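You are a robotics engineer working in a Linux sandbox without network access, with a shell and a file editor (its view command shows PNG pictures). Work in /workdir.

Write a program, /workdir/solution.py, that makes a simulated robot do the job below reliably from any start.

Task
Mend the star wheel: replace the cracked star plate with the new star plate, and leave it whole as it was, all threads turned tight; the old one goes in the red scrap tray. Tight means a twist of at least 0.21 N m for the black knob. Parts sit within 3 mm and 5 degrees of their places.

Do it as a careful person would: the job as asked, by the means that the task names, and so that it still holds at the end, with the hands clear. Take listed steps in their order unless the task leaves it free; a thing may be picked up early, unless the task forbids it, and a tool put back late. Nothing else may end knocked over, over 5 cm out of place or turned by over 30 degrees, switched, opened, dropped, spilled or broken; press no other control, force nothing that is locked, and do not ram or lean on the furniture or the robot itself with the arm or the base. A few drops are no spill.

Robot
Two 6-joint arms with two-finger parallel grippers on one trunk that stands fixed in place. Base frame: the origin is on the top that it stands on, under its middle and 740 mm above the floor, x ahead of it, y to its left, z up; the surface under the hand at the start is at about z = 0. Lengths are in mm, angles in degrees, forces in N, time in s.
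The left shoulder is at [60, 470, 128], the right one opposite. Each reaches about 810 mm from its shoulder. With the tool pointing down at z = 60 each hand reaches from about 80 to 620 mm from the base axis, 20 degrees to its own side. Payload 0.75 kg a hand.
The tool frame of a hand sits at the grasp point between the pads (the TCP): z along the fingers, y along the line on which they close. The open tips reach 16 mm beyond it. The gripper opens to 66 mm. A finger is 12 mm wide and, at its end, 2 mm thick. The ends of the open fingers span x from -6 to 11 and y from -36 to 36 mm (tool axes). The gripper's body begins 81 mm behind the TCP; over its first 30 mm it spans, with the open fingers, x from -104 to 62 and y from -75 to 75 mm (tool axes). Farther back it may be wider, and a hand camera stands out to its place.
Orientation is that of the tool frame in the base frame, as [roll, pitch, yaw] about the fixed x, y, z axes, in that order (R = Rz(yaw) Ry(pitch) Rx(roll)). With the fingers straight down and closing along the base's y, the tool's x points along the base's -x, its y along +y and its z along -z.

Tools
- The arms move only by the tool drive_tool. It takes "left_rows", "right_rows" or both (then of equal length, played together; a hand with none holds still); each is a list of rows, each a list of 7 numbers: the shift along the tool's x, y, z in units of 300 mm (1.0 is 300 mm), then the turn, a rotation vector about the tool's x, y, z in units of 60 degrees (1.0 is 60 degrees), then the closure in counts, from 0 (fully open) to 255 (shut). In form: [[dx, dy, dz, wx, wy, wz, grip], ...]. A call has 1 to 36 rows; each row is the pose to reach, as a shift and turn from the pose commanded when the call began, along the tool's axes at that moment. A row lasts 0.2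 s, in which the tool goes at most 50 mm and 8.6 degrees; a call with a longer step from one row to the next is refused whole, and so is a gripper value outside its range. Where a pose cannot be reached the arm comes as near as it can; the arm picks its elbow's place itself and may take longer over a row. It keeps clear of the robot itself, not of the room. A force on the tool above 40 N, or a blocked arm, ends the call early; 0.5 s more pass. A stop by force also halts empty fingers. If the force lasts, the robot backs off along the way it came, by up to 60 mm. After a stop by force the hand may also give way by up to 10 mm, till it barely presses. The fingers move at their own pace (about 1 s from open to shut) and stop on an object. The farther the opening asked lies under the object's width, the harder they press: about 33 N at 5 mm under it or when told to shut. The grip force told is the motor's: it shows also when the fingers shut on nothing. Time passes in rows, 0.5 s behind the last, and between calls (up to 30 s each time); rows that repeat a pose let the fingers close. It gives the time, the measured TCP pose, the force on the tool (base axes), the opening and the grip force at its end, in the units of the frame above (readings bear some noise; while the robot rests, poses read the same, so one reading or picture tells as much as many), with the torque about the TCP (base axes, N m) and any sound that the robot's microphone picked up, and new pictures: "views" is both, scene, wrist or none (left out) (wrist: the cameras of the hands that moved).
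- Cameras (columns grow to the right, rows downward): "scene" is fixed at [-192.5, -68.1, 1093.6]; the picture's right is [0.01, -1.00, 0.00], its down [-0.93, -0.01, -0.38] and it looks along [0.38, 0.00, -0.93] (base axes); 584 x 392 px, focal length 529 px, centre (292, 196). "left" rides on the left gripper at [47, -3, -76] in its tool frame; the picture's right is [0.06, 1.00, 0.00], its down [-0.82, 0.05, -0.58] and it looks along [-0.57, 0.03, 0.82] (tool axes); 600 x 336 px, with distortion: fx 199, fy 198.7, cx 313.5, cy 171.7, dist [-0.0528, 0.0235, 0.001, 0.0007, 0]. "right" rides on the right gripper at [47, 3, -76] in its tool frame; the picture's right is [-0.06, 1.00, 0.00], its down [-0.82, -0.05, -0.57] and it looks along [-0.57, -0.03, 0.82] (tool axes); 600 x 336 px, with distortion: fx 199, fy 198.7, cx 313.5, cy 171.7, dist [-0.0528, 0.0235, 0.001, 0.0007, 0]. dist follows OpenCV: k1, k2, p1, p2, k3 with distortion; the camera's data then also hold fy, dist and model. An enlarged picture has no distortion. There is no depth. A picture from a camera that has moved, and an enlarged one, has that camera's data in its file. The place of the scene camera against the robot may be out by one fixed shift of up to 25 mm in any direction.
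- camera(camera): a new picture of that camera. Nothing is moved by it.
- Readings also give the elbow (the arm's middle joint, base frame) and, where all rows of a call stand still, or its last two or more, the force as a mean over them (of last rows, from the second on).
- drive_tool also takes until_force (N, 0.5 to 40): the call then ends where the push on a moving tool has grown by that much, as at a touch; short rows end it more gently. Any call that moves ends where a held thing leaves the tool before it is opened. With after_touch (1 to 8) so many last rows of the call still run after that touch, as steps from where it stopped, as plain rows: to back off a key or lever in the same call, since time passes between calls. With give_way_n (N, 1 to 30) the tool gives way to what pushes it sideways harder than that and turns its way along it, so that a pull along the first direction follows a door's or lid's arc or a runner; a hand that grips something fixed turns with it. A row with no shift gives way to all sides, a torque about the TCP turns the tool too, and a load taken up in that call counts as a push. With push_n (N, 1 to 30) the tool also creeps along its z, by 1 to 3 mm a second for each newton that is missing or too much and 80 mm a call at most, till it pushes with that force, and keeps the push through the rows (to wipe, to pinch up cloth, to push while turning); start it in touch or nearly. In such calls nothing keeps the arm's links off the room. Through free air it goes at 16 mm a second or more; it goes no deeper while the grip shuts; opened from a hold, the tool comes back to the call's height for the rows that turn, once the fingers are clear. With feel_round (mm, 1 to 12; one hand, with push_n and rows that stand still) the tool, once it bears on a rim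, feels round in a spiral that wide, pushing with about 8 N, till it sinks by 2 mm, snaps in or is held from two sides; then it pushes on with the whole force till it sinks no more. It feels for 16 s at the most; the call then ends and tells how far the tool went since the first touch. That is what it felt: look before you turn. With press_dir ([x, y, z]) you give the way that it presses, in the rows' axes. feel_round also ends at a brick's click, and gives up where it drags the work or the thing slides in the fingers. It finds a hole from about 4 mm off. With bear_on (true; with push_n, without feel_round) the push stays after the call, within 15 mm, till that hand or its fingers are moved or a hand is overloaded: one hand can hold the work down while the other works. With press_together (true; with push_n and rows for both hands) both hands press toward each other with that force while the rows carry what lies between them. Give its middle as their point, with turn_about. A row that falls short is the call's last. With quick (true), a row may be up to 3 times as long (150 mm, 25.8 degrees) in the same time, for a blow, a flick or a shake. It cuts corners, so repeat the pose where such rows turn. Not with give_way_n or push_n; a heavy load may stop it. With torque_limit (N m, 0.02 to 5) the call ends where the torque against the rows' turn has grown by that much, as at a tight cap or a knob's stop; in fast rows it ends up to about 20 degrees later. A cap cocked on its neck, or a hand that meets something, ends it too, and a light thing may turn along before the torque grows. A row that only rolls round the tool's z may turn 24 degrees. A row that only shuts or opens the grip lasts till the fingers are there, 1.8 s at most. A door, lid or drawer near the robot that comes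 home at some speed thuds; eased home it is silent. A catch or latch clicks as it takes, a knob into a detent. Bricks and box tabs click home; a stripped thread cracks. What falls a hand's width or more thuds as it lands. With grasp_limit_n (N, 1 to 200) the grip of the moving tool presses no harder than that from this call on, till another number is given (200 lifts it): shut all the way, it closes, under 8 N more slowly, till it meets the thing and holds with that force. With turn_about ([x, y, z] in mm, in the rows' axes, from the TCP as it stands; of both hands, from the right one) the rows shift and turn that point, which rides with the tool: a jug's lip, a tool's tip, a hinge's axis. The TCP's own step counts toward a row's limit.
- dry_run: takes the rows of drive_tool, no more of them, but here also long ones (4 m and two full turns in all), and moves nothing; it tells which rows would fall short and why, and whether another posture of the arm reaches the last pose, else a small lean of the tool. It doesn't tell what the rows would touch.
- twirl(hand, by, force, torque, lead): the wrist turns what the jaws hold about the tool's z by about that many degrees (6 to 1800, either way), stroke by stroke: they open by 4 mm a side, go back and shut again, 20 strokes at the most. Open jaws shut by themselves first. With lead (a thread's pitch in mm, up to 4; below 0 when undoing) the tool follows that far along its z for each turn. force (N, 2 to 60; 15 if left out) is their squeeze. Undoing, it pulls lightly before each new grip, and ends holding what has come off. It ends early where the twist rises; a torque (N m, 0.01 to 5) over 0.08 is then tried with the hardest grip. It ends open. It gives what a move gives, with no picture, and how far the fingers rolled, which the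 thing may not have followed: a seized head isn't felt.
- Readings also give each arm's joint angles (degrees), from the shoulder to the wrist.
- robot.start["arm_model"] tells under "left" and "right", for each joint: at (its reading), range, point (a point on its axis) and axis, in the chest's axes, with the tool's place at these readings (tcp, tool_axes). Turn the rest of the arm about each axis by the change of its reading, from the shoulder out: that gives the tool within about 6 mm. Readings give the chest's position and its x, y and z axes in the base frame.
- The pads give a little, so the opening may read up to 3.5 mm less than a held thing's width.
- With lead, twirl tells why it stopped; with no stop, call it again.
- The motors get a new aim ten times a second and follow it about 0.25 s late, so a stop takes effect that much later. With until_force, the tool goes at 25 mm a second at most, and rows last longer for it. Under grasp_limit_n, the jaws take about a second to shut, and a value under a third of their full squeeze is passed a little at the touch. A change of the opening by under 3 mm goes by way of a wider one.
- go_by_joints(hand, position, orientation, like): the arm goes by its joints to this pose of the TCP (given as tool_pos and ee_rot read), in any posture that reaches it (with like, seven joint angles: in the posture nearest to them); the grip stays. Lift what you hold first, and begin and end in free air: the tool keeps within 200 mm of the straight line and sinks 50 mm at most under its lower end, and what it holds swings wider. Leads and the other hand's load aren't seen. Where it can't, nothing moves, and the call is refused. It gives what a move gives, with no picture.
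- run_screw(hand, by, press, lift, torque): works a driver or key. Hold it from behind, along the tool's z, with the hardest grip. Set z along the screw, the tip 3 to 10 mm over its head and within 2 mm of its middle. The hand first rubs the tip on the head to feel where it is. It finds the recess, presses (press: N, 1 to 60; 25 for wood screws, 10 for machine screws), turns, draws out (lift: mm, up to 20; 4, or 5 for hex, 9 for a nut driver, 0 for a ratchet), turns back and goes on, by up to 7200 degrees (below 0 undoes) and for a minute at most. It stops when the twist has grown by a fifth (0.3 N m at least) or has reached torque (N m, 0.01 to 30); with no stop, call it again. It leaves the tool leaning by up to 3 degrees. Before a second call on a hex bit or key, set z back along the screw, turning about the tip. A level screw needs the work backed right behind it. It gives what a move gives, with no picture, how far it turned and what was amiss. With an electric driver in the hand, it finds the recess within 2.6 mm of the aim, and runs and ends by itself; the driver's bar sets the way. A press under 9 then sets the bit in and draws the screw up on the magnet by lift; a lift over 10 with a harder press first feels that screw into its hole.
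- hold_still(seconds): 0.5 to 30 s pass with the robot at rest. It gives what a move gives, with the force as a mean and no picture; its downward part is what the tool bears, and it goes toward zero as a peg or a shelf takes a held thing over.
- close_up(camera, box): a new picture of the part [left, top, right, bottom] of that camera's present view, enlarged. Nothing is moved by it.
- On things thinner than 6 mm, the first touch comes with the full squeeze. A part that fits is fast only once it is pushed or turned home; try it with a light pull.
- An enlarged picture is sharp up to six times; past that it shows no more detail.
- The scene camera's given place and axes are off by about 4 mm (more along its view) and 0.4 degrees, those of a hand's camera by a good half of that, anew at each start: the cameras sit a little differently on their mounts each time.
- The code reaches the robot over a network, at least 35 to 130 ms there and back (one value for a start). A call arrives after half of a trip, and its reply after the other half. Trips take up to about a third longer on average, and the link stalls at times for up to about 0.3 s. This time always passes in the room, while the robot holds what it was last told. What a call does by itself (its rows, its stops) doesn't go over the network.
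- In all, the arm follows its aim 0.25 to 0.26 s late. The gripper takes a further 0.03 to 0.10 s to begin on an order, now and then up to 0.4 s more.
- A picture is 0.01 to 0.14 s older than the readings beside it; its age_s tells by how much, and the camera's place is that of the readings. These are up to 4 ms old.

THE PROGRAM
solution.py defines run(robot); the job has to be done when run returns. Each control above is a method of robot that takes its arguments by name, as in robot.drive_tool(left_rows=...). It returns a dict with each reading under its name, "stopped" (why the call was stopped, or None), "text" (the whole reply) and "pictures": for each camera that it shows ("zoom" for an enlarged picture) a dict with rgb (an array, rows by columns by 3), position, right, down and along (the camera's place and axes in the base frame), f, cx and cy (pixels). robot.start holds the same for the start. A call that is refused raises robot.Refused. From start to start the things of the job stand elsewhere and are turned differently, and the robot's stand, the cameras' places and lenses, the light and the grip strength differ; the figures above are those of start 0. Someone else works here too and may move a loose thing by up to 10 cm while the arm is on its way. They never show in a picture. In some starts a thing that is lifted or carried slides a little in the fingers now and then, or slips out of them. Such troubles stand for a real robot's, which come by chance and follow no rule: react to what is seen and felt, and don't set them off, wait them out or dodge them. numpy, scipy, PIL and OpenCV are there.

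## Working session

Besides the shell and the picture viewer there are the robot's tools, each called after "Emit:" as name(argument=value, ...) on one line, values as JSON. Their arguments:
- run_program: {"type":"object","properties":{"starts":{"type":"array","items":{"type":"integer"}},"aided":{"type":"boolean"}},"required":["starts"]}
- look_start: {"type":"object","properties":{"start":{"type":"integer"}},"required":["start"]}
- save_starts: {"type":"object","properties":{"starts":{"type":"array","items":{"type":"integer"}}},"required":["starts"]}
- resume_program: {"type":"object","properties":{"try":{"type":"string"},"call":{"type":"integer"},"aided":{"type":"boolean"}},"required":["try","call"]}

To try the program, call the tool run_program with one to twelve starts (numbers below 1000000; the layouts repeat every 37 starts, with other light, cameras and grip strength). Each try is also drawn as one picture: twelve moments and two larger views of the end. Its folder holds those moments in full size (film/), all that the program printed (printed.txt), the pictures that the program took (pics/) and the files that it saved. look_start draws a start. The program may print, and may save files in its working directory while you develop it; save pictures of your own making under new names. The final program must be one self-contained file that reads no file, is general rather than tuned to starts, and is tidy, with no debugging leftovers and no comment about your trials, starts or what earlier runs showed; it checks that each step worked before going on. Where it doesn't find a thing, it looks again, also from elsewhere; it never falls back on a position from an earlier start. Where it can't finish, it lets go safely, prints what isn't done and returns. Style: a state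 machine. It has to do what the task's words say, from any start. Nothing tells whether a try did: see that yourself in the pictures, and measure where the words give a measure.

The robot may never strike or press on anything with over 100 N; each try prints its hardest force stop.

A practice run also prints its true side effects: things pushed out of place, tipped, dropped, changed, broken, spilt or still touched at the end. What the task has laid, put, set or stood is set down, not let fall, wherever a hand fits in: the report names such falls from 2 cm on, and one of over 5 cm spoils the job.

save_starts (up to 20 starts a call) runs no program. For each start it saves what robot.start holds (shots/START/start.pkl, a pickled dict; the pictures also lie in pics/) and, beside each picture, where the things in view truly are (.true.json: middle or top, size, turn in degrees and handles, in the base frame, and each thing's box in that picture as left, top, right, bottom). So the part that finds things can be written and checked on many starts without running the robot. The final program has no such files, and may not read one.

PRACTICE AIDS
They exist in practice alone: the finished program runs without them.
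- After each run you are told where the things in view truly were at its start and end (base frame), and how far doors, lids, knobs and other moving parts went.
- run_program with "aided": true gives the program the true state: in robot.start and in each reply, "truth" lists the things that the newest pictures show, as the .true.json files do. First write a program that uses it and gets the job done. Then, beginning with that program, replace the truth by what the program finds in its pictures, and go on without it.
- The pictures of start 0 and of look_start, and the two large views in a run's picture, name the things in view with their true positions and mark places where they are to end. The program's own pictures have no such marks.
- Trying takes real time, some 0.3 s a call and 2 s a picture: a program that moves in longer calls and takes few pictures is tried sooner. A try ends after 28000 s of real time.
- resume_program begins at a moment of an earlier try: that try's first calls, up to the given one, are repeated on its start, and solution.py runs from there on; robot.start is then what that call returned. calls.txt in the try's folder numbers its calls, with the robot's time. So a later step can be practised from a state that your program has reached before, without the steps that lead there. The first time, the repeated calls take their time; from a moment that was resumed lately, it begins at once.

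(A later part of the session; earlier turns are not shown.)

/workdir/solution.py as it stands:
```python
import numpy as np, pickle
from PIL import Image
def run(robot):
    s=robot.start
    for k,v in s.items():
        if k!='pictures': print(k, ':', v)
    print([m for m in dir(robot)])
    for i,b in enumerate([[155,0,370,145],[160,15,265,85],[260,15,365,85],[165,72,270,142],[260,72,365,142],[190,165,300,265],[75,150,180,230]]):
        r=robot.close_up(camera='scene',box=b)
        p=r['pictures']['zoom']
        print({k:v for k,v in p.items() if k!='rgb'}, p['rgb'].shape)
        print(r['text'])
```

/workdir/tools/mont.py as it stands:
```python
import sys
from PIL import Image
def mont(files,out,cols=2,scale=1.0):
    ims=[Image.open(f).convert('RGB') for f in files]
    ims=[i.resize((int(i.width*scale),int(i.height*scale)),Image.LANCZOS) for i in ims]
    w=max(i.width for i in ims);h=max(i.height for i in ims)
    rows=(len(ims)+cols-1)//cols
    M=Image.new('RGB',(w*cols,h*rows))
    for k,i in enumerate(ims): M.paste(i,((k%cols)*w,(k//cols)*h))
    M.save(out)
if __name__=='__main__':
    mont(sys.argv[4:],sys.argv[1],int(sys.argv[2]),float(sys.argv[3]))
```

View /tmp/a.png

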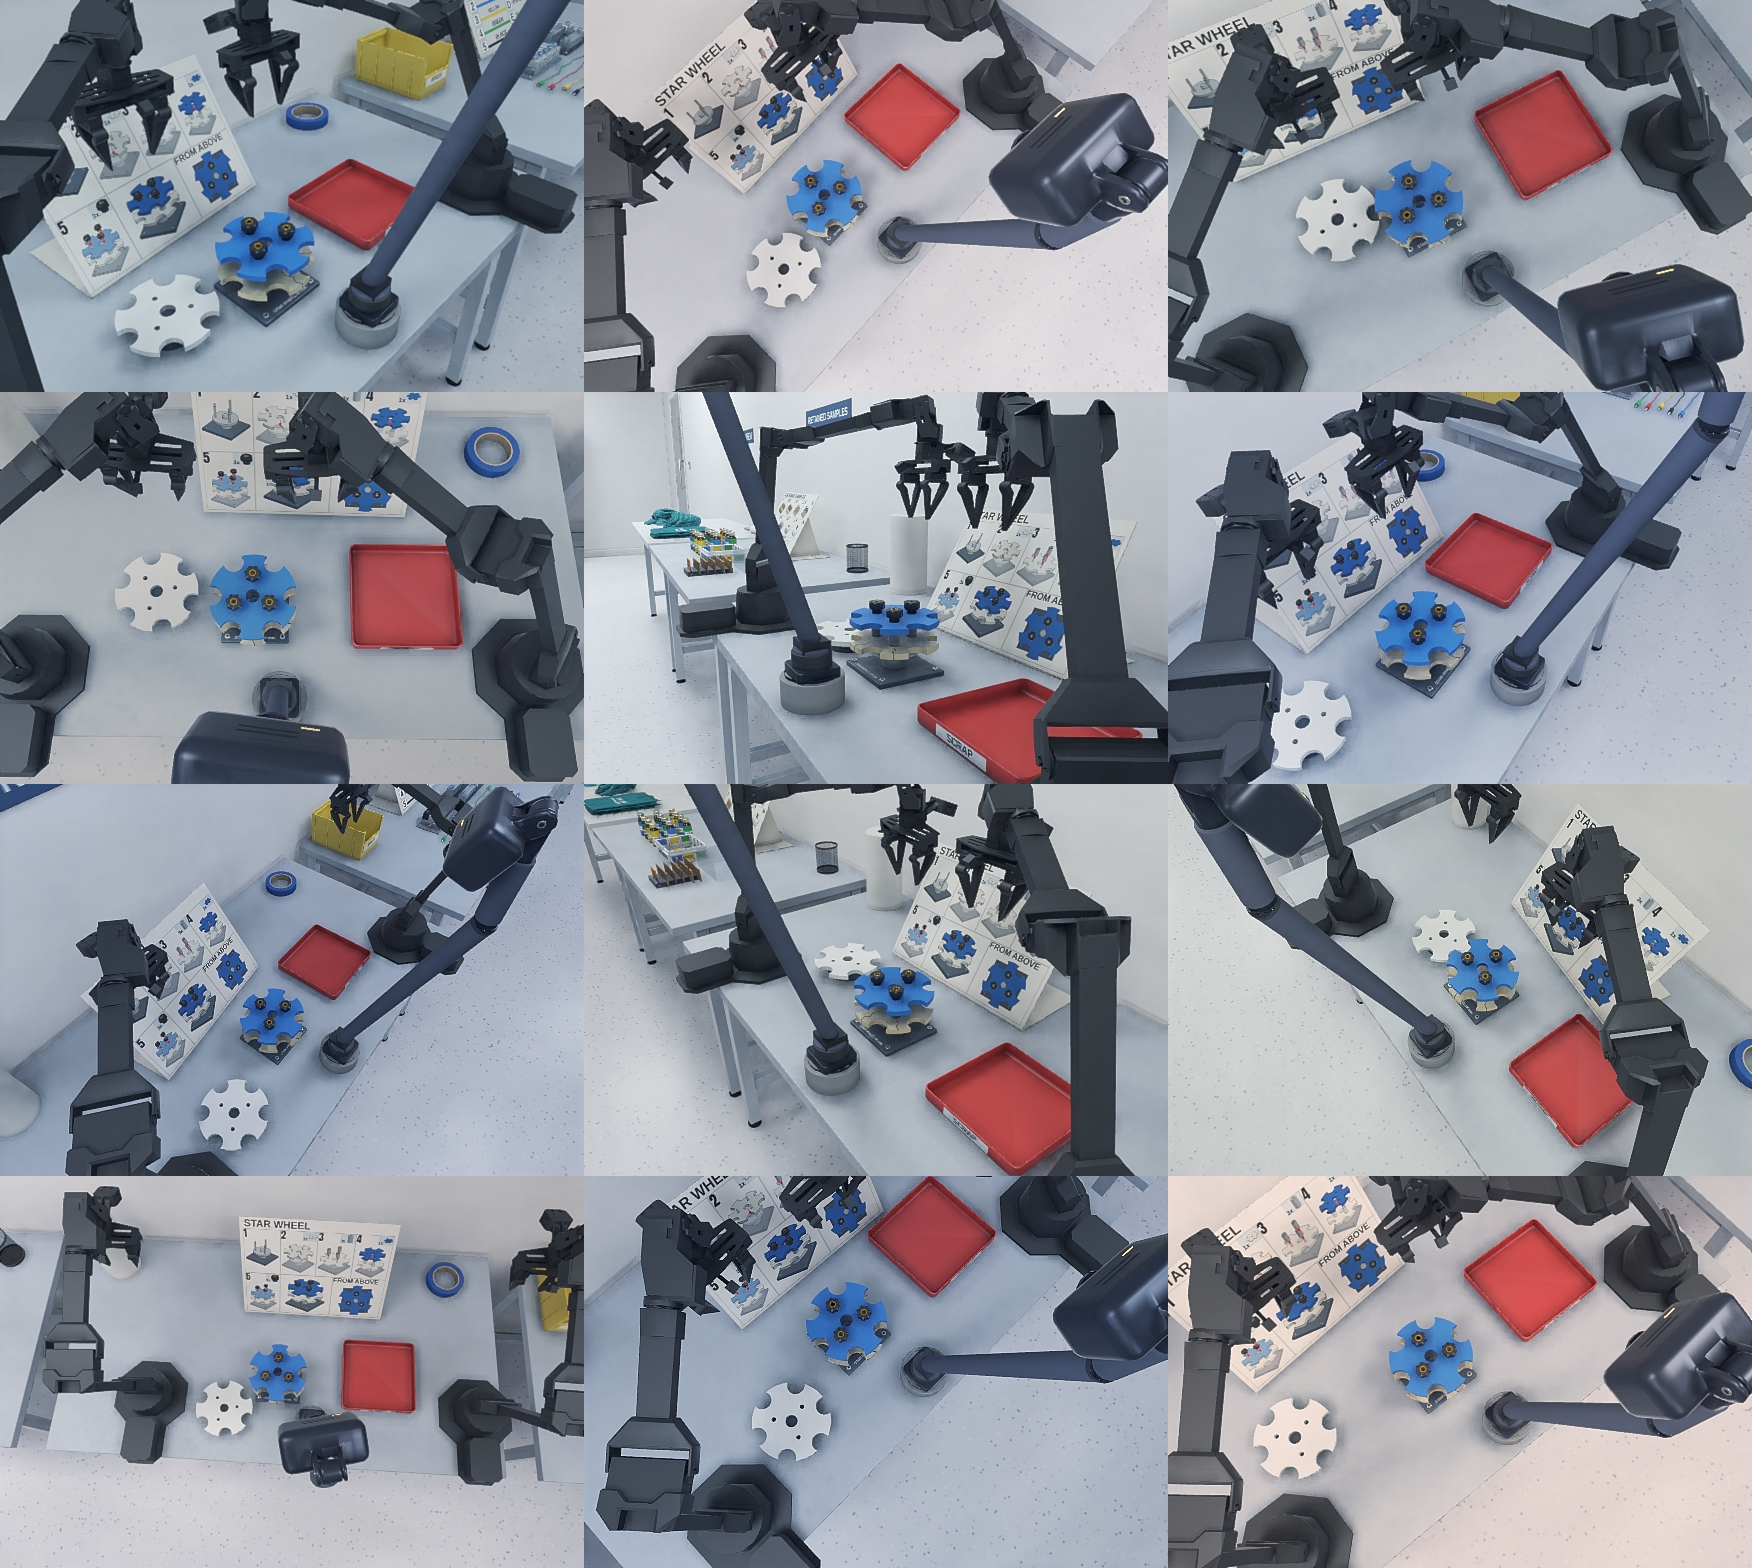

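```bash
cd /workdir; mkdir -p dev
cat > dev/base.py <<'EOF'
import numpy as np, pickle, time
from scipy.spatial.transform import Rotation as Rot

def rotm(rpy): return Rot.from_euler('xyz', rpy, degrees=True).as_matrix()
def down(yaw=0.0):
    return Rot.from_euler('z', yaw, degrees=True).as_matrix() @ np.diag([-1.0, 1.0, -1.0])

class Arm:
    def __init__(s, robot, side, log):
        s.robot, s.side, s.grip, s.log = robot, side, 0, log
        s.take(robot.start)
    def take(s, r):
        s.r = r
        s.p = np.array(r[s.side+'_tool_pos'], float); s.R = rotm(r[s.side+'_ee_rot'])
        s.F = np.array(r[s.side+'_wrist_force']); s.w = r[s.side+'_width']
        return r
    def drive(s, rows, **kw):
        return s.take(s.robot.drive_tool(**{s.side+'_rows': [[float(v) for v in r] for r in rows]}, **kw))
    def rel(s, d, w=(0,0,0), step=40., turn=8., hold=0, **kw):
        d = s.R.T @ np.array(d, float); w = s.R.T @ np.array(w, float)
        n = int(max(1, np.ceil(np.linalg.norm(d)/step), np.ceil(np.linalg.norm(w)/turn)))
        rows = [[*(d*k/n/300), *(w*k/n/60), s.grip] for k in range(1, n+1)]
        return s.drive(rows + rows[-1:]*hold, **kw)
    def goto(s, p, R, **kw):
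        return s.rel(np.array(p)-s.p, Rot.from_matrix(R @ s.R.T).as_rotvec(degrees=True), **kw)
    def err(s, p, R):
        return np.round(s.p-np.array(p),1), np.round(Rot.from_matrix(s.R @ R.T).as_rotvec(degrees=True),1)
    def jaws(s, g, **kw):
        s.grip = g
        return s.drive([[0,0,0,0,0,0,g]], **kw)
    def snap(s, tag, box=None):
        r = s.robot.camera(camera=s.side) if box is None else s.robot.close_up(camera=s.side, box=box)
        pic = list(r['pictures'].values())[0]
        s.log.append(dict(tag=tag, pic=pic, p=s.p, R=s.R, side=s.side, q=s.r[s.side+'_joint angles'], w=s.w, truth=r.get('truth')))
        return pic
EOF
cat > dev/e1.py <<'EOF'
def run(robot):
    log=[]
    L=Arm(robot,'left',log)
    for i,(p,yaw) in enumerate([((175,50,230),0),((211,50,160),0),((211,50,160),-75),((175,50,200),-75),((175,50,200),-150),((175,50,200),60),((280,314,130),0),((260,290,130),-60)]):
        R=down(yaw)
        for k in range(4):
            r=L.goto(p,R)
            print(i,k,r['clock'],*L.err(p,R),L.F,r['stopped'])
        if i==0: print(r['text']); print(r.keys())
        L.snap(i)
        if i in (1,2):
            r=robot.close_up(camera='scene',box=[150,120,330,260]); print(r.keys())
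        if i==1:
            L.snap('z',[213,115,413,227])
    L.jaws(255); L.snap('shut'); print(L.r['text'])
    L.snap('shutz',[213,80,413,192])
    for g in (200,150,100,50,0):
        L.jaws(g); print(g,L.w,L.r['clock'])
    pickle.dump(log,open('log.pkl','wb'))
EOF
cat dev/base.py dev/e1.py > solution.py
```

```text
(no output)
```

Emit:
run_program(starts=[0], aided=true)

```text
start 0: the program ran to its end; ended at 42 s after 51 calls; force stops 0; side effects: none; picture: runs/004_start0/film.png
truly, at the start (base frame, mm): new star plate middle [247.0, 314.0, 29.0], turned -41.0 degrees; blue star plate middle [175.0, 50.0, 97.0], turned -90.0 degrees; black knob middle [211.0, 50.0, 113.0], turned -90.0 degrees; black knob middle [157.0, 81.0, 113.0], turned -90.0 degrees; black knob middle [157.0, 19.0, 113.0], turned -90.0 degrees; cracked star plate middle [175.0, 50.0, 55.0], turned -90.0 degrees; red scrap tray top [205.0, -240.0, 4.0], turned -180.0 degrees; plate stand middle [247.0, 314.0, 12.0], turned -61.0 degrees; star wheel leaflet middle [495.0, 7.0, 133.0], turned -91.0 degrees; masking tape middle [535.0, -450.0, 13.0], turned -90.0 degrees; red scrap tray middle [205.0, -240.0, 14.0], turned -90.0 degrees
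truly, at the end (base frame, mm): new star plate middle [247.0, 314.0, 29.0], turned -41.0 degrees; blue star plate middle [175.0, 50.0, 97.0], turned -90.0 degrees; black knob middle [211.0, 50.0, 113.0], turned -90.0 degrees; black knob middle [157.0, 81.0, 113.0], turned -90.0 degrees; black knob middle [157.0, 19.0, 113.0], turned -90.0 degrees; cracked star plate middle [175.0, 50.0, 55.0], turned -90.0 degrees; red scrap tray top [205.0, -240.0, 4.0], turned -180.0 degrees; plate stand middle [247.0, 314.0, 12.0], turned -61.0 degrees; star wheel leaflet middle [495.0, 7.0, 133.0], turned -91.0 degrees; red scrap tray middle [205.0, -240.0, 14.0], turned -90.0 degrees; masking tape middle [535.0, -450.0, 13.0], turned -90.0 degrees
.4 -2.1] [ 0.3  0.1 -0.1] [ 2.1 -6.   0.1] None
2 3 13.1 [-0.3 -0.5 -1.5] [ 0.2  0.1 -0.4] [ 1.4 -5.5 -1.3] None
dict_keys(['stopped', 'text', '2.80 times; it has an f, cx and cy of its own', 'truth', 'pictures'])
3 0 14.4 [-4.8  1.2 -2.4] [ 0.1 -0.2 -0.1] [ 0.9 -0.9 -3.4] None
3 1 15.2 [-2.3 -0.1  4.5] [-0.3 -0.3 -0.1] [-0.2  2.1 -2.6] None
3 2 16.0 [1.9 1.1 4.9] [-0.6  0.2 -0. ] [ 0.9 -2.7  0.6] None
3 3 16.8 [3.  0.6 3.7] [-0.6 -0.2  0.1] [-0.6  3.8 -0.7] None
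4 0 19.6 [-0.8 -1.  -1.6] [ 0.1 -0.1  0.6] [ 0.7 -0.6  1. ] None
4 1 20.4 [-1.2 -1.1 -1.7] [ 0.1  0.  -0.6] [-0.6  0.2 -0.4] None
4 2 21.1 [ 0.4 -0.1 -1.3] [ 0.2  0.1 -0.4] [-0.3  0.1 -0.6] None
4 3 22.0 [ 1.   0.4 -1.4] [ 0.4 -0.   0. ] [ 0.7 -1.1 -0.7] None
5 0 25.5 [-0.6  0.1 -1.7] [ 0.3 -0.2 50. ] [ 1.2 -5.4  1.4] None
5 1 26.4 [-1.   0.  -1.6] [ 0.3 -0.2 49.9] [ 0.9 -5.4  1.1] None
5 2 27.2 [-1.5 -0.1 -1.6] [ 0.3 -0.2 49.8] [ 1.7 -5.2  1.5] None
5 3 28.0 [-3.5 -0.5 -1.7] [ 0.1 -0.7 49.4] [ 0.9 -6.5  1.6] None
6 0 29.0 [-109.2 -264.3   65.7] [-1.000e-01 -9.000e-01  1.093e+02] [ 2.2 -7.   1.2] None
6 1 29.8 [-109.3 -264.2   65.8] [-1.000e-01 -9.000e-01  1.091e+02] [ 2.1 -4.3 -0.3] None
6 2 30.8 [-110.  -262.5   64.5] [ -0.2  -1.3 109. ] [ 3.2 -7.9  1.1] None
6 3 31.6 [-110.9 -262.    64.3] [ -0.4  -1.3 108.8] [ 1.9 -7.4  2.4] None
7 0 32.5 [ -91.6 -237.2   64.7] [ -1.3  -1.1 168.8] [ 2.4 -7.8  1.8] None
7 1 33.3 [ -92.4 -237.    64.5] [ -2.1  -1.4 168.4] [ 2.1 -6.7  1.1] None
7 2 34.1 [ -92.8 -236.7   64. ] [ -2.   -1.6 168.3] [ 2.  -6.6  1.5] None
7 3 34.9 [ -94.1 -235.9   63.6] [ -2.1  -1.4 168.2] [ 1.7 -7.1  0.8] None
clock: 36.6
left_tool_pos: [166.0, 54.4, 193.9]
left_ee_rot: [-178.2, 0.3, -71.9]
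left_wrist_force: [1.9, -7.3, 0.9]
left_mean force: [1.69, -6.06, 0.91]
left_wrist_torque: [0.12, 0.04, -0.01]
left_width: 0.2
left_grasp_force: 22.8
left_joint angles: [76.5, 14.0, 0.0, 78.1, -1.7, 88.2, -175.4]
left_elbow: [90.5, 345.0, 402.2]
right_tool_pos: [301.0, -469.9, 325.1]
right_ee_rot: [180.0, -0.8, -179.8]
right_wrist_force: [-1.1, -1.3, -0.5]
right_mean force: [-0.18, -0.17, -0.28]
right_wrist_torque: [-0.02, -0.04, -0.04]
right_width: 66.2
right_grasp_force: 0.1
right_joint angles: [0.1, -19.0, 0.0, 90.8, 0.0, 109.0, -0.2]
right_elbow: [15.5, -467.8, 432.2]
left joints allow a turn about the tool's z of: [0.0, -350.0]
chest position: [-0.1, -0.0, 127.9]
chest axes: [[1.0, 0.0, 0.0], [0.0, 1.0, 0.0], [0.0, 0.0, 1.0]]
200 14.2 37.8
150 27.0 39.0
100 40.0 40.0
50 52.8 41.0
0 66.0 42.0
```

```bash
cd /workdir; cat runs/002*/printed.txt | cut -c1-400 | head -70; ls runs/002*/ runs/002*/pics
```

```text
cat: 'runs/002*/printed.txt': No such file or directory
ls: cannot access 'runs/002*/': No such file or directory
ls: cannot access 'runs/002*/pics': No such file or directory
```

```bash
cd /workdir; cat runs/004*/printed.txt | cut -c1-600 | head -40; ls runs/004*/ runs/004*/pics | tr '\n' ' '; python3 tools/mont.py /tmp/a.png 3 1.0 $(ls runs/004*/pics/*.png | tail -n +4)
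```

```text
0 0 1.7 [-0.9  4.  -2.4] [ 0.5 -0.4 -0.1] [-1.6  4.3 -1.5] None
0 1 2.5 [ 0.4 -2.5  0.3] [-0.1 -0.3 -0. ] [-2.   6.3 -3. ] None
0 2 3.3 [ 1.2 -2.6  0.7] [-0.3  0.2  0. ] [ 0.9 -2.   1.4] None
0 3 4.1 [ 1.5 -0.6 -2.6] [ 0.4  0.2 -0. ] [ 1.6 -4.7  0.9] None
clock: 4.1
left_tool_pos: [176.5, 49.4, 227.4]
left_ee_rot: [179.6, -0.2, -180.0]
left_wrist_force: [1.6, -4.7, 0.9]
left_wrist_torque: [-0.08, 0.01, 0.0]
left_width: 66.1
left_grasp_force: 0.1
left_joint angles: [74.5, 15.8, 0.0, 69.1, 0.1, 95.5, 74.5]
left_elbow: [96.9, 336.6, 402.9]
right_tool_pos: [300.8, -469.8, 325.3]
right_ee_rot: [180.0, -0.7, -179.8]
right_wrist_force: [-0.6, -0.7, -1.4]
right_wrist_torque: [-0.01, -0.08, -0.01]
right_width: 66.2
right_grasp_force: 0.1
right_joint angles: [0.1, -19.1, 0.0, 90.8, 0.0, 108.9, -0.2]
right_elbow: [17.3, -471.9, 433.7]
left joints allow a turn about the tool's z of: [250.0, -100.0]
chest position: [-0.1, -0.0, 127.9]
chest axes: [[1.0, 0.0, 0.0], [0.0, 1.0, 0.0], [0.0, 0.0, 1.0]]
dict_keys(['stopped', 'text', 'clock', 'left_tool_pos', 'left_ee_rot', 'left_wrist_force', 'left_wrist_torque', 'left_width', 'left_grasp_force', 'left_joint angles', 'left_elbow', 'right_tool_pos', 'right_ee_rot', 'right_wrist_force', 'right_wrist_torque', 'right_width', 'right_grasp_force', 'right_joint angles', 'right_elbow', "left joints allow a turn about the tool's z of", 'chest position', 'chest axes', 'truth', 'pictures'])
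1 0 5.3 [-3.7  1.5  8.8] [-0.5 -0.1  0.2] [0.8 0.1 2.7] None
1 1 6.1 [-0.4 -0.9 -0.4] [-0.5 -0.2 -0. ] [-0.7 -0.6  1.9] None
1 2 6.9 [-0.9  0.9 -4. ] [ 0.5  0.2 -0.1] [-2.2  5.1 -2.7] None
1 3 7.7 [ 1.2  0.4 -2.6] [ 0.4  0.2 -0.2] [-1.1  4.2 -1.4] None
dict_keys(['stopped', 'text', '2.80 times; it has an f, cx and cy of its own', 'truth', 'pictures'])
2 0 10.6 [ 2.1 -0.7 -1.5] [0.2 0.1 0.6] [-0.1 -0.9 -0.2] None
2 1 11.5 [ 2.1 -0.8 -1.5] [0.2 0.1 0.2] [ 0.9 -1.6  0.6] None
2 2 12.3 [ 1.1 -0.4 -2.1] [ 0.3  0.1 -0.1] [ 2.1 -6.   0.1] None
2 3 13.1 [-0.3 -0.5 -1.5] [ 0.2  0.1 -0.4] [ 1.4 -5.5 -1.3] None
dict_keys(['stopped', 'text', '2.80 times; it has an f, cx and cy of its own', 'truth', 'pictures'])
3 0 14.4 [-4.8  1.2 -2.4] [ 0.1 -0.2 -0.1] [ 0.9 -0.9 -3.4] None
3 1 15.2 [-2.3 -0.1  4.5] [-0.3 -0.3 -0.1] [-0.2  2.1 -2.6] None
3 2 16.0 [1.9 1.1 4.9] [-0.6  0.2 -0. ] [ 0.9 -2.7  0.6] None
3 3 16.8 [3.  0.6 3.7] [-0.6 -0.2  0.1] [-0.6  3.8 -0.7] None
4 0 19.6 [-0.8 -1.  -1.6] [ 0.1 -0.1  0.6] [ 0.7 -0.6  1. ] None
runs/004_start0/: calls.txt film film.png log.pkl pics printed.txt solution.py  runs/004_start0/pics: 000_left.json 000_left.png 000_right.json 000_right.png 000_scene.json 000_scene.png 005_left.json 005_left.png 011_left.json 011_left.png 012_zoom.json 012_zoom.png 013_zoom.json 013_zoom.png 019_left.json 019_left.png 020_zoom.json 020_zoom.png 026_left.json 026_left.png 032_left.json 032_left.png 038_left.json 038_left.png 044_left.json 044_left.png 049_left.json 049_left.png 052_left.json 052_left.png 053_zoom.json 053_zoom.png 
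```

View /tmp/a.png

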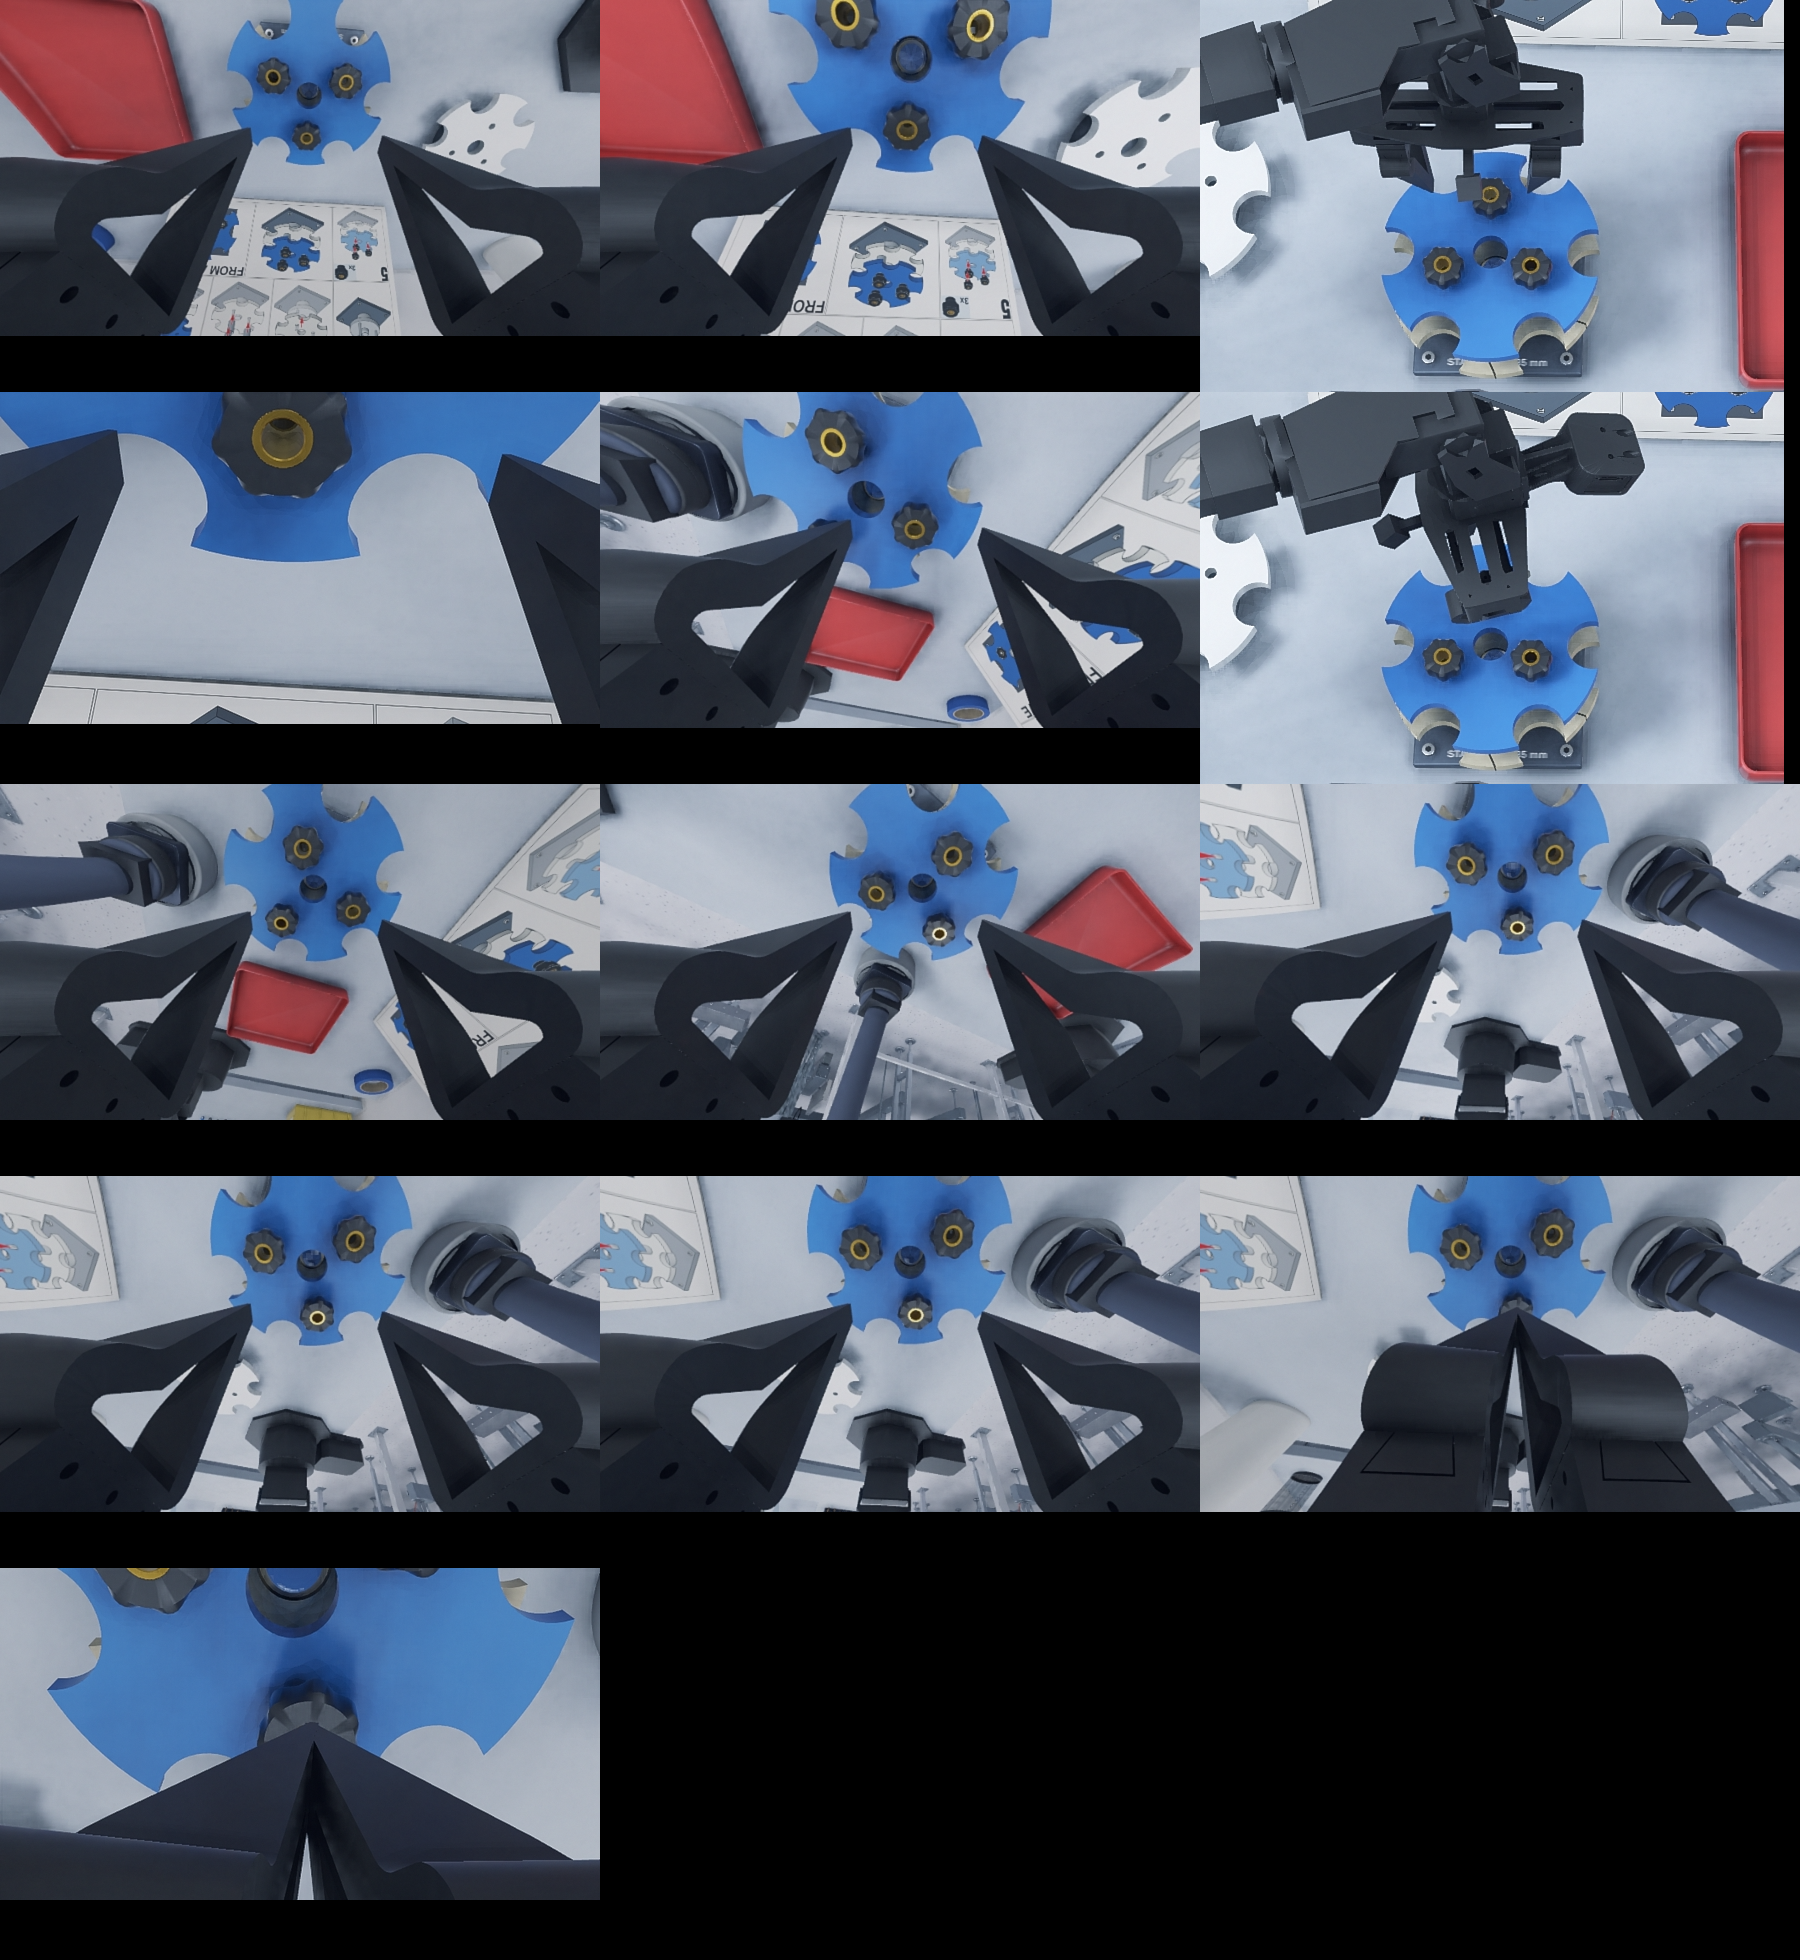

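```bash
cd /workdir; cat > tools/geo.py <<'EOF'
import numpy as np, cv2, json, pickle
from PIL import Image
from scipy.spatial.transform import Rotation as Rot
from scipy.optimize import least_squares
from scipy.ndimage import map_coordinates, gaussian_filter1d
def load(f):
    d=json.load(open(f+'.json')); d={k:(np.array(v) if isinstance(v,list) else v) for k,v in d.items()}
    d['rgb']=np.array(Image.open(f+'.png').convert('RGB')); return d
def camR(p):
    M=np.array([p['right'],p['down'],p['along']]).T
    u,s,v=np.linalg.svd(M); return u@v
def proj(p,X):
    x=X[:,0]/X[:,2]; y=X[:,1]/X[:,2]
    if p.get('dist') is not None:
        k1,k2,p1,p2,k3=p['dist']; r=x*x+y*y; g=1+k1*r+k2*r*r+k3*r**3
        x,y=x*g+2*p1*x*y+p2*(r+2*x*x), y*g+p1*(r+2*y*y)+2*p2*x*y
    return np.c_[p['f']*x+p['cx']-.5,p.get('fy',p['f'])*y+p['cy']-.5]
def arc(c,r,a0,a1,n,z):
    a=a0+(a1-a0)*(np.arange(n)+.5)/n
    return np.c_[c[0]+r*np.cos(a),c[1]+r*np.sin(a),np.full(n,z)], np.c_[np.cos(a),np.sin(a),np.zeros(n)]
def plate(g,holes=True):
    R,Rc,rp,rc,rh,Rh=g
    P=[];N=[]
    al=np.arccos((R*R+Rc*Rc-rp*rp)/(2*R*Rc)); be=np.arccos((rp*rp+Rc*Rc-R*R)/(2*rp*Rc))
    for k in range(6):
        t=np.radians(60*k)
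        p,n=arc((0,0),R,t-np.pi/6+al,t+np.pi/6-al,20,0);P+=[p];N+=[n]
        t+=np.pi/6
        p,n=arc((Rc*np.cos(t),Rc*np.sin(t)),rp,t+np.pi-be,t+np.pi+be,24,0);P+=[p];N+=[-n]
    p,n=arc((0,0),rc,0,2*np.pi,30,0);P+=[p];N+=[-n]
    if holes:
        for k in range(3):
            t=np.radians(120*k)
            p,n=arc((Rh*np.cos(t),Rh*np.sin(t)),rh,0,2*np.pi,16,0);P+=[p];N+=[-n]
    return np.vstack(P),np.vstack(N)
def edges(img,uv,n,rng):
    s=np.arange(-rng,rng+.01,.25)
    pts=uv[:,None]+n[:,None]*s[None,:,None]
    prof=np.stack([map_coordinates(img[...,c].astype(float),[pts[...,1],pts[...,0]],order=1,mode='nearest') for c in range(3)],-1)
    g=np.linalg.norm(gaussian_filter1d(prof,3,axis=1,order=1,mode='nearest'),axis=-1)*4
    i=g.argmax(1); return s[i],g.max(1)
EOF
cat > /tmp/f.py <<'EOF'
import sys; sys.path.insert(0,'/workdir/tools')
from geo import *
p=load('/workdir/runs/001_start0/pics/007_zoom')
Rc=camR(p)
def model(x):
    P,N=plate([80,*x[6:]])
    R=Rot.from_rotvec(x[3:6],degrees=True).as_matrix()@Rot.from_euler('z',49,degrees=True).as_matrix()
    f=lambda P: proj(p,(P@R.T+np.array([247,314,34])+x[:3]-p['position'])@Rc)
    uv=f(P); t=f(P+.01*np.cross([0,0,1],N))-uv; t/=np.linalg.norm(t,axis=1)[:,None]
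    return uv,np.c_[-t[:,1],t[:,0]]
x=np.array([0,0,0,0,0,0,76,18,12.5,4.5,36.])
for rng in (20,15,10,6,4,3,2,2,2):
    uv,n=model(x); d,g=edges(p['rgb'],uv,n,rng); tg=uv+n*d[:,None]
    r=least_squares(lambda x:np.r_[((model(x)[0]-tg)*n).sum(1),x[:3]*.02,x[3:5]*1],x,loss='cauchy',f_scale=rng/5); x=r.x
    print(np.round(x,2),np.median(np.abs(r.fun)))
im=cv2.resize(p['rgb'],None,fx=2,fy=2,interpolation=cv2.INTER_CUBIC)
for u in model(x)[0]: cv2.circle(im,(int(round((u[0]*2+.5))),int(round(u[1]*2+.5))),1,(255,0,0),-1)
Image.fromarray(im).save('/tmp/a.png')
EOF
python3 /tmp/f.py
```

```text
[ 13.87   6.15 -27.43   0.89   3.13   0.47  78.36  18.79  13.39   6.54
  37.58] 7.2197304150042365
[ 11.73  -3.28 -16.95   0.96   1.79   0.09  76.89  17.46  11.95   3.33
  40.2 ] 3.8636510290739907
[ 10.45  -8.13 -11.08   0.1    0.21  -0.15  74.59  18.37  12.46   4.43
  36.07] 0.4600028175888109
[ 10.65  -8.17 -11.24   0.24   0.09  -0.1   73.99  18.42  12.68   4.67
  35.97] 0.11414895442183254
[ 1.073e+01 -8.100e+00 -1.143e+01  2.400e-01  6.000e-02 -1.000e-01
  7.396e+01  1.842e+01  1.267e+01  4.680e+00  3.598e+01] 0.04085272279490166
[ 1.079e+01 -8.060e+00 -1.155e+01  2.600e-01  6.000e-02 -9.000e-02
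  7.397e+01  1.844e+01  1.269e+01  4.680e+00  3.598e+01] 0.021604870355836386
[ 1.081e+01 -8.040e+00 -1.160e+01  2.500e-01  5.000e-02 -9.000e-02
  7.396e+01  1.844e+01  1.268e+01  4.670e+00  3.597e+01] 0.020355028079889544
[ 1.081e+01 -8.040e+00 -1.160e+01  2.500e-01  6.000e-02 -9.000e-02
  7.397e+01  1.843e+01  1.269e+01  4.680e+00  3.598e+01] 0.021051834584058342
[ 1.082e+01 -8.030e+00 -1.163e+01  2.600e-01  5.000e-02 -9.000e-02
  7.396e+01  1.843e+01  1.268e+01  4.680e+00  3.597e+01] 0.018256649468732296
```

View /tmp/a.png

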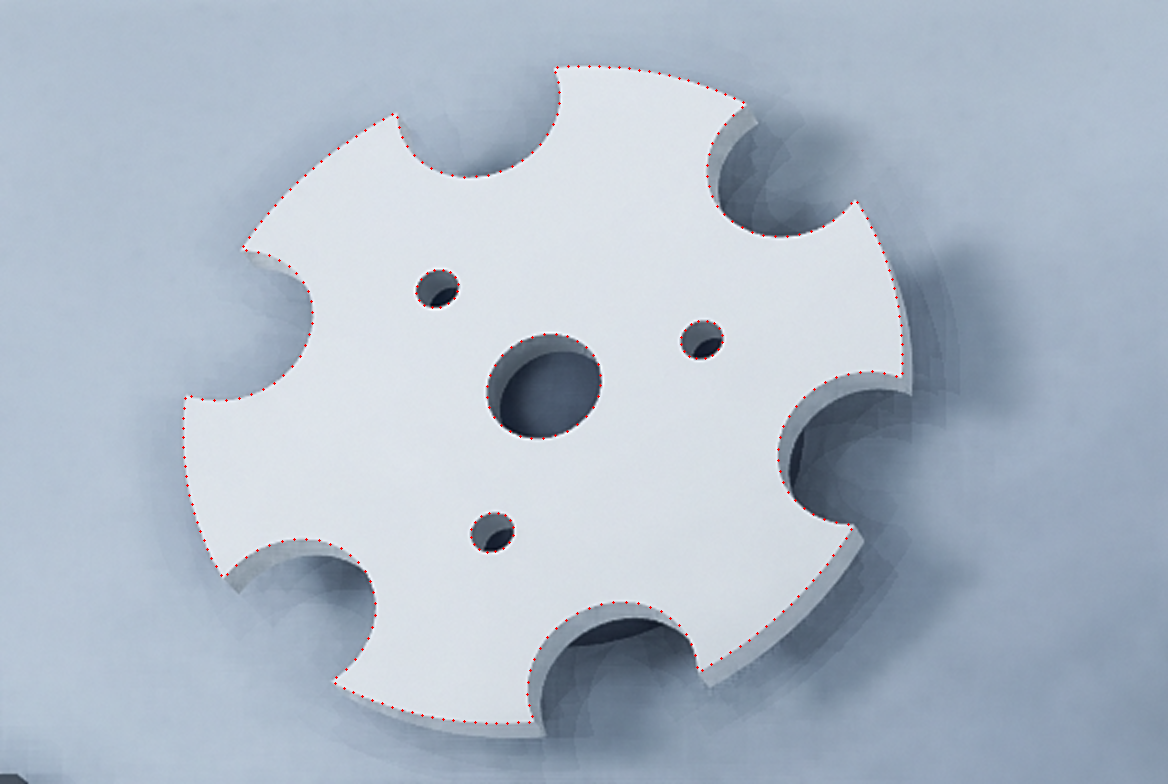

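```bash
cd /workdir
cat > /tmp/f.py <<'EOF'
import sys; sys.path.insert(0,'/workdir/tools')
from geo import *
np.set_printoptions(suppress=True,precision=2)
log=pickle.load(open('/workdir/runs/004_start0/log.pkl','rb'))
P0,N=plate([80,74,18.5,12.75,4.75,36],False)
ims=[]
for e in log[:9]:
    p=e['pic']
    if e['tag']=='z': continue
    Rc=camR(p); 
    cam_t=e['R'].T@(p['position']-e['p']); Rt=e['R'].T@Rc
    def pose(x):
        R=Rot.from_rotvec(x[3:6],degrees=True).as_matrix()@e['R']
        return R@Rt, e['p']+x[:3]+R@cam_t
    def model(x,P):
        R,c=pose(x)
        f=lambda P: proj(p,(P-c)@R)
        uv=f(P); t=f(P+.01*np.cross([0,0,1],N))-uv; t/=np.linalg.norm(t,axis=1)[:,None]
        return uv,np.c_[-t[:,1],t[:,0]]
    x=np.zeros(6)
    rgb=p['rgb'].astype(float)
    bl=np.clip((rgb[...,2]-rgb[...,0]-40)*3,0,150); img=np.dstack([bl]*3)
    for rng in (20,15,10,6,4,3,2,2,2):
        P=P0+[175,50,102]; face=((pose(x)[1]-P)*N).sum(1)>0; P[face,2]-=10
        uv,n=model(x,P); d,g=edges(img if rng>3 else rgb,uv,n,rng); tg=uv+n*d[:,None]; ok=(g>8)&(uv[:,1]>3)
        r=least_squares(lambda x:np.r_[((model(x,P)[0]-tg)*n).sum(1)[ok],x[:3]*.02,x[3:5]*.05],x,loss='cauchy',f_scale=rng/8); x=r.x
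    print(e['tag'],e['p'],x,np.median(np.abs(r.fun)).round(2),'tool',e['R'].T@x[:3],e['R'].T@x[3:],e['q'])
    im=cv2.resize(p['rgb'],None,fx=2,fy=2,interpolation=cv2.INTER_CUBIC)
    for u in model(x,P)[0]: cv2.circle(im,(int(round((u[0]*2+.5))),int(round(u[1]*2+.5))),1,(255,0,0),-1)
    ims.append(im[:420,280:940])
print(cam_t,Rt)
Image.fromarray(np.hstack(ims[1:3])).save('/tmp/a.png')
EOF
python3 /tmp/f.py
```

```text
0 [176.5  49.4 227.4] [-0.53  3.89  2.49  0.05  2.26  0.61] 0.01 tool [ 0.54  3.91 -2.47] [-0.05  2.26 -0.6 ] [74.5, 15.8, 0.0, 69.1, 0.1, 95.5, 74.5]
1 [212.2  50.4 157.4] [-0.5   3.3   2.44 -0.01  2.25  1.03] 0.01 tool [ 0.52  3.32 -2.41] [ 0.03  2.26 -1.01] [70.0, 18.2, 0.0, 78.9, 0.1, 83.3, 69.8]
2 [210.7  49.5 158.5] [-0.8   6.33  2.74 -0.    2.16  1.03] 0.0 tool [ 6.34  0.82 -2.71] [ 2.1   0.54 -1.02] [70.3, 18.1, 0.0, 78.9, 0.0, 83.3, -5.2]
3 [178.   50.6 203.7] [-0.63  6.19  2.46  0.21  2.19  0.78] 0.01 tool [ 6.11  1.   -2.52] [ 2.05  0.78 -0.8 ] [74.3, 14.7, 0.0, 75.3, 0.0, 89.5, -0.7]
4 [176.   50.4 198.6] [1.86 7.15 2.46 0.22 2.07 0.83] 0.01 tool [ 5.2  -5.27 -2.42] [ 1.23 -1.69 -0.81] [74.6, 15.3, 0.0, 75.4, -0.1, 89.7, -75.4]
5 [171.5  49.5 198.3] [3.22 3.99 2.72 0.22 2.1  0.78] 0.01 tool [-2.7  -4.39 -2.65] [-1.91 -0.92 -0.76] [75.5, 15.2, 0.0, 75.6, -0.7, 89.4, -175.2]
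6 [169.1  52.  194.3] [3.16 3.75 2.63 0.31 2.04 0.84] 0.01 tool [-2.55 -4.25 -2.53] [-1.84 -0.97 -0.81] [75.9, 14.6, 0.0, 77.1, -1.1, 88.7, -175.3]
7 [165.9  54.1 193.6] [3.13 4.05 2.37 0.22 2.05 0.88] 0.01 tool [-2.88 -4.31 -2.23] [-1.88 -0.87 -0.85] [76.5, 14.1, 0.0, 78.1, -1.7, 88.2, -175.2]
[ 46.85  -2.17 -75.02] [[ 0.06 -0.82 -0.57]
 [ 1.    0.05  0.03]
 [ 0.   -0.57  0.82]]
```

View /tmp/a.png

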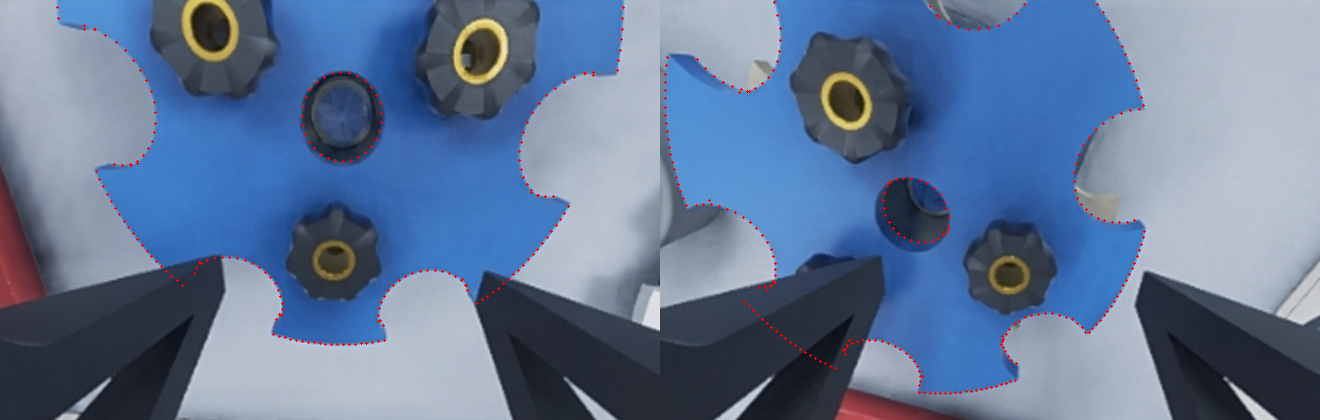

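```bash
cd /workdir; cat > dev/e2.py <<'EOF'
def run(robot):
    log=[]
    L=Arm(robot,'left',log)
    rec=[]
    cp,cR=L.p.copy(),L.R.copy()
    def go(poses,tag):
        nonlocal cp,cR
        rows=[[*(cR.T@(p-cp)/300),*(Rot.from_matrix(cR.T@R).as_rotvec(degrees=True)/60),0] for p,R in poses]
        r=L.drive(rows); cp,cR=poses[-1]
        rec.append(dict(tag=tag,cp=cp,cR=cR,p=L.p,R=L.R,q=r['left_joint angles'],F=L.F,T=r['left_wrist_torque'],t=r['clock']))
    c=np.array([190.,50,170]);R0=down(-75); p0=cp.copy()
    go([(p0+(c-p0)*k/12,down(-75*k/12)) for k in range(1,13)],'go')
    for k in range(2): go([(c,R0)],'wait')
    for ax in range(3):
        for s in list(range(1,7))+list(range(5,-7,-1))+list(range(-5,1)):
            go([(c+R0[:,ax]*s*1.0,R0)],f'ax{ax}')
    for ax in range(3):
        for s in [1,2,3,2,1,0,-1,-2,-3,-2,-1,0]:
            go([(c,R0@Rot.from_rotvec(np.eye(3)[ax]*s*.5,degrees=True).as_matrix())],f'rot{ax}')
    pickle.dump((rec,robot.start['arm_model']),open('rec.pkl','wb'))
EOF
cat dev/base.py dev/e2.py > solution.py
```

```text
(no output)
```

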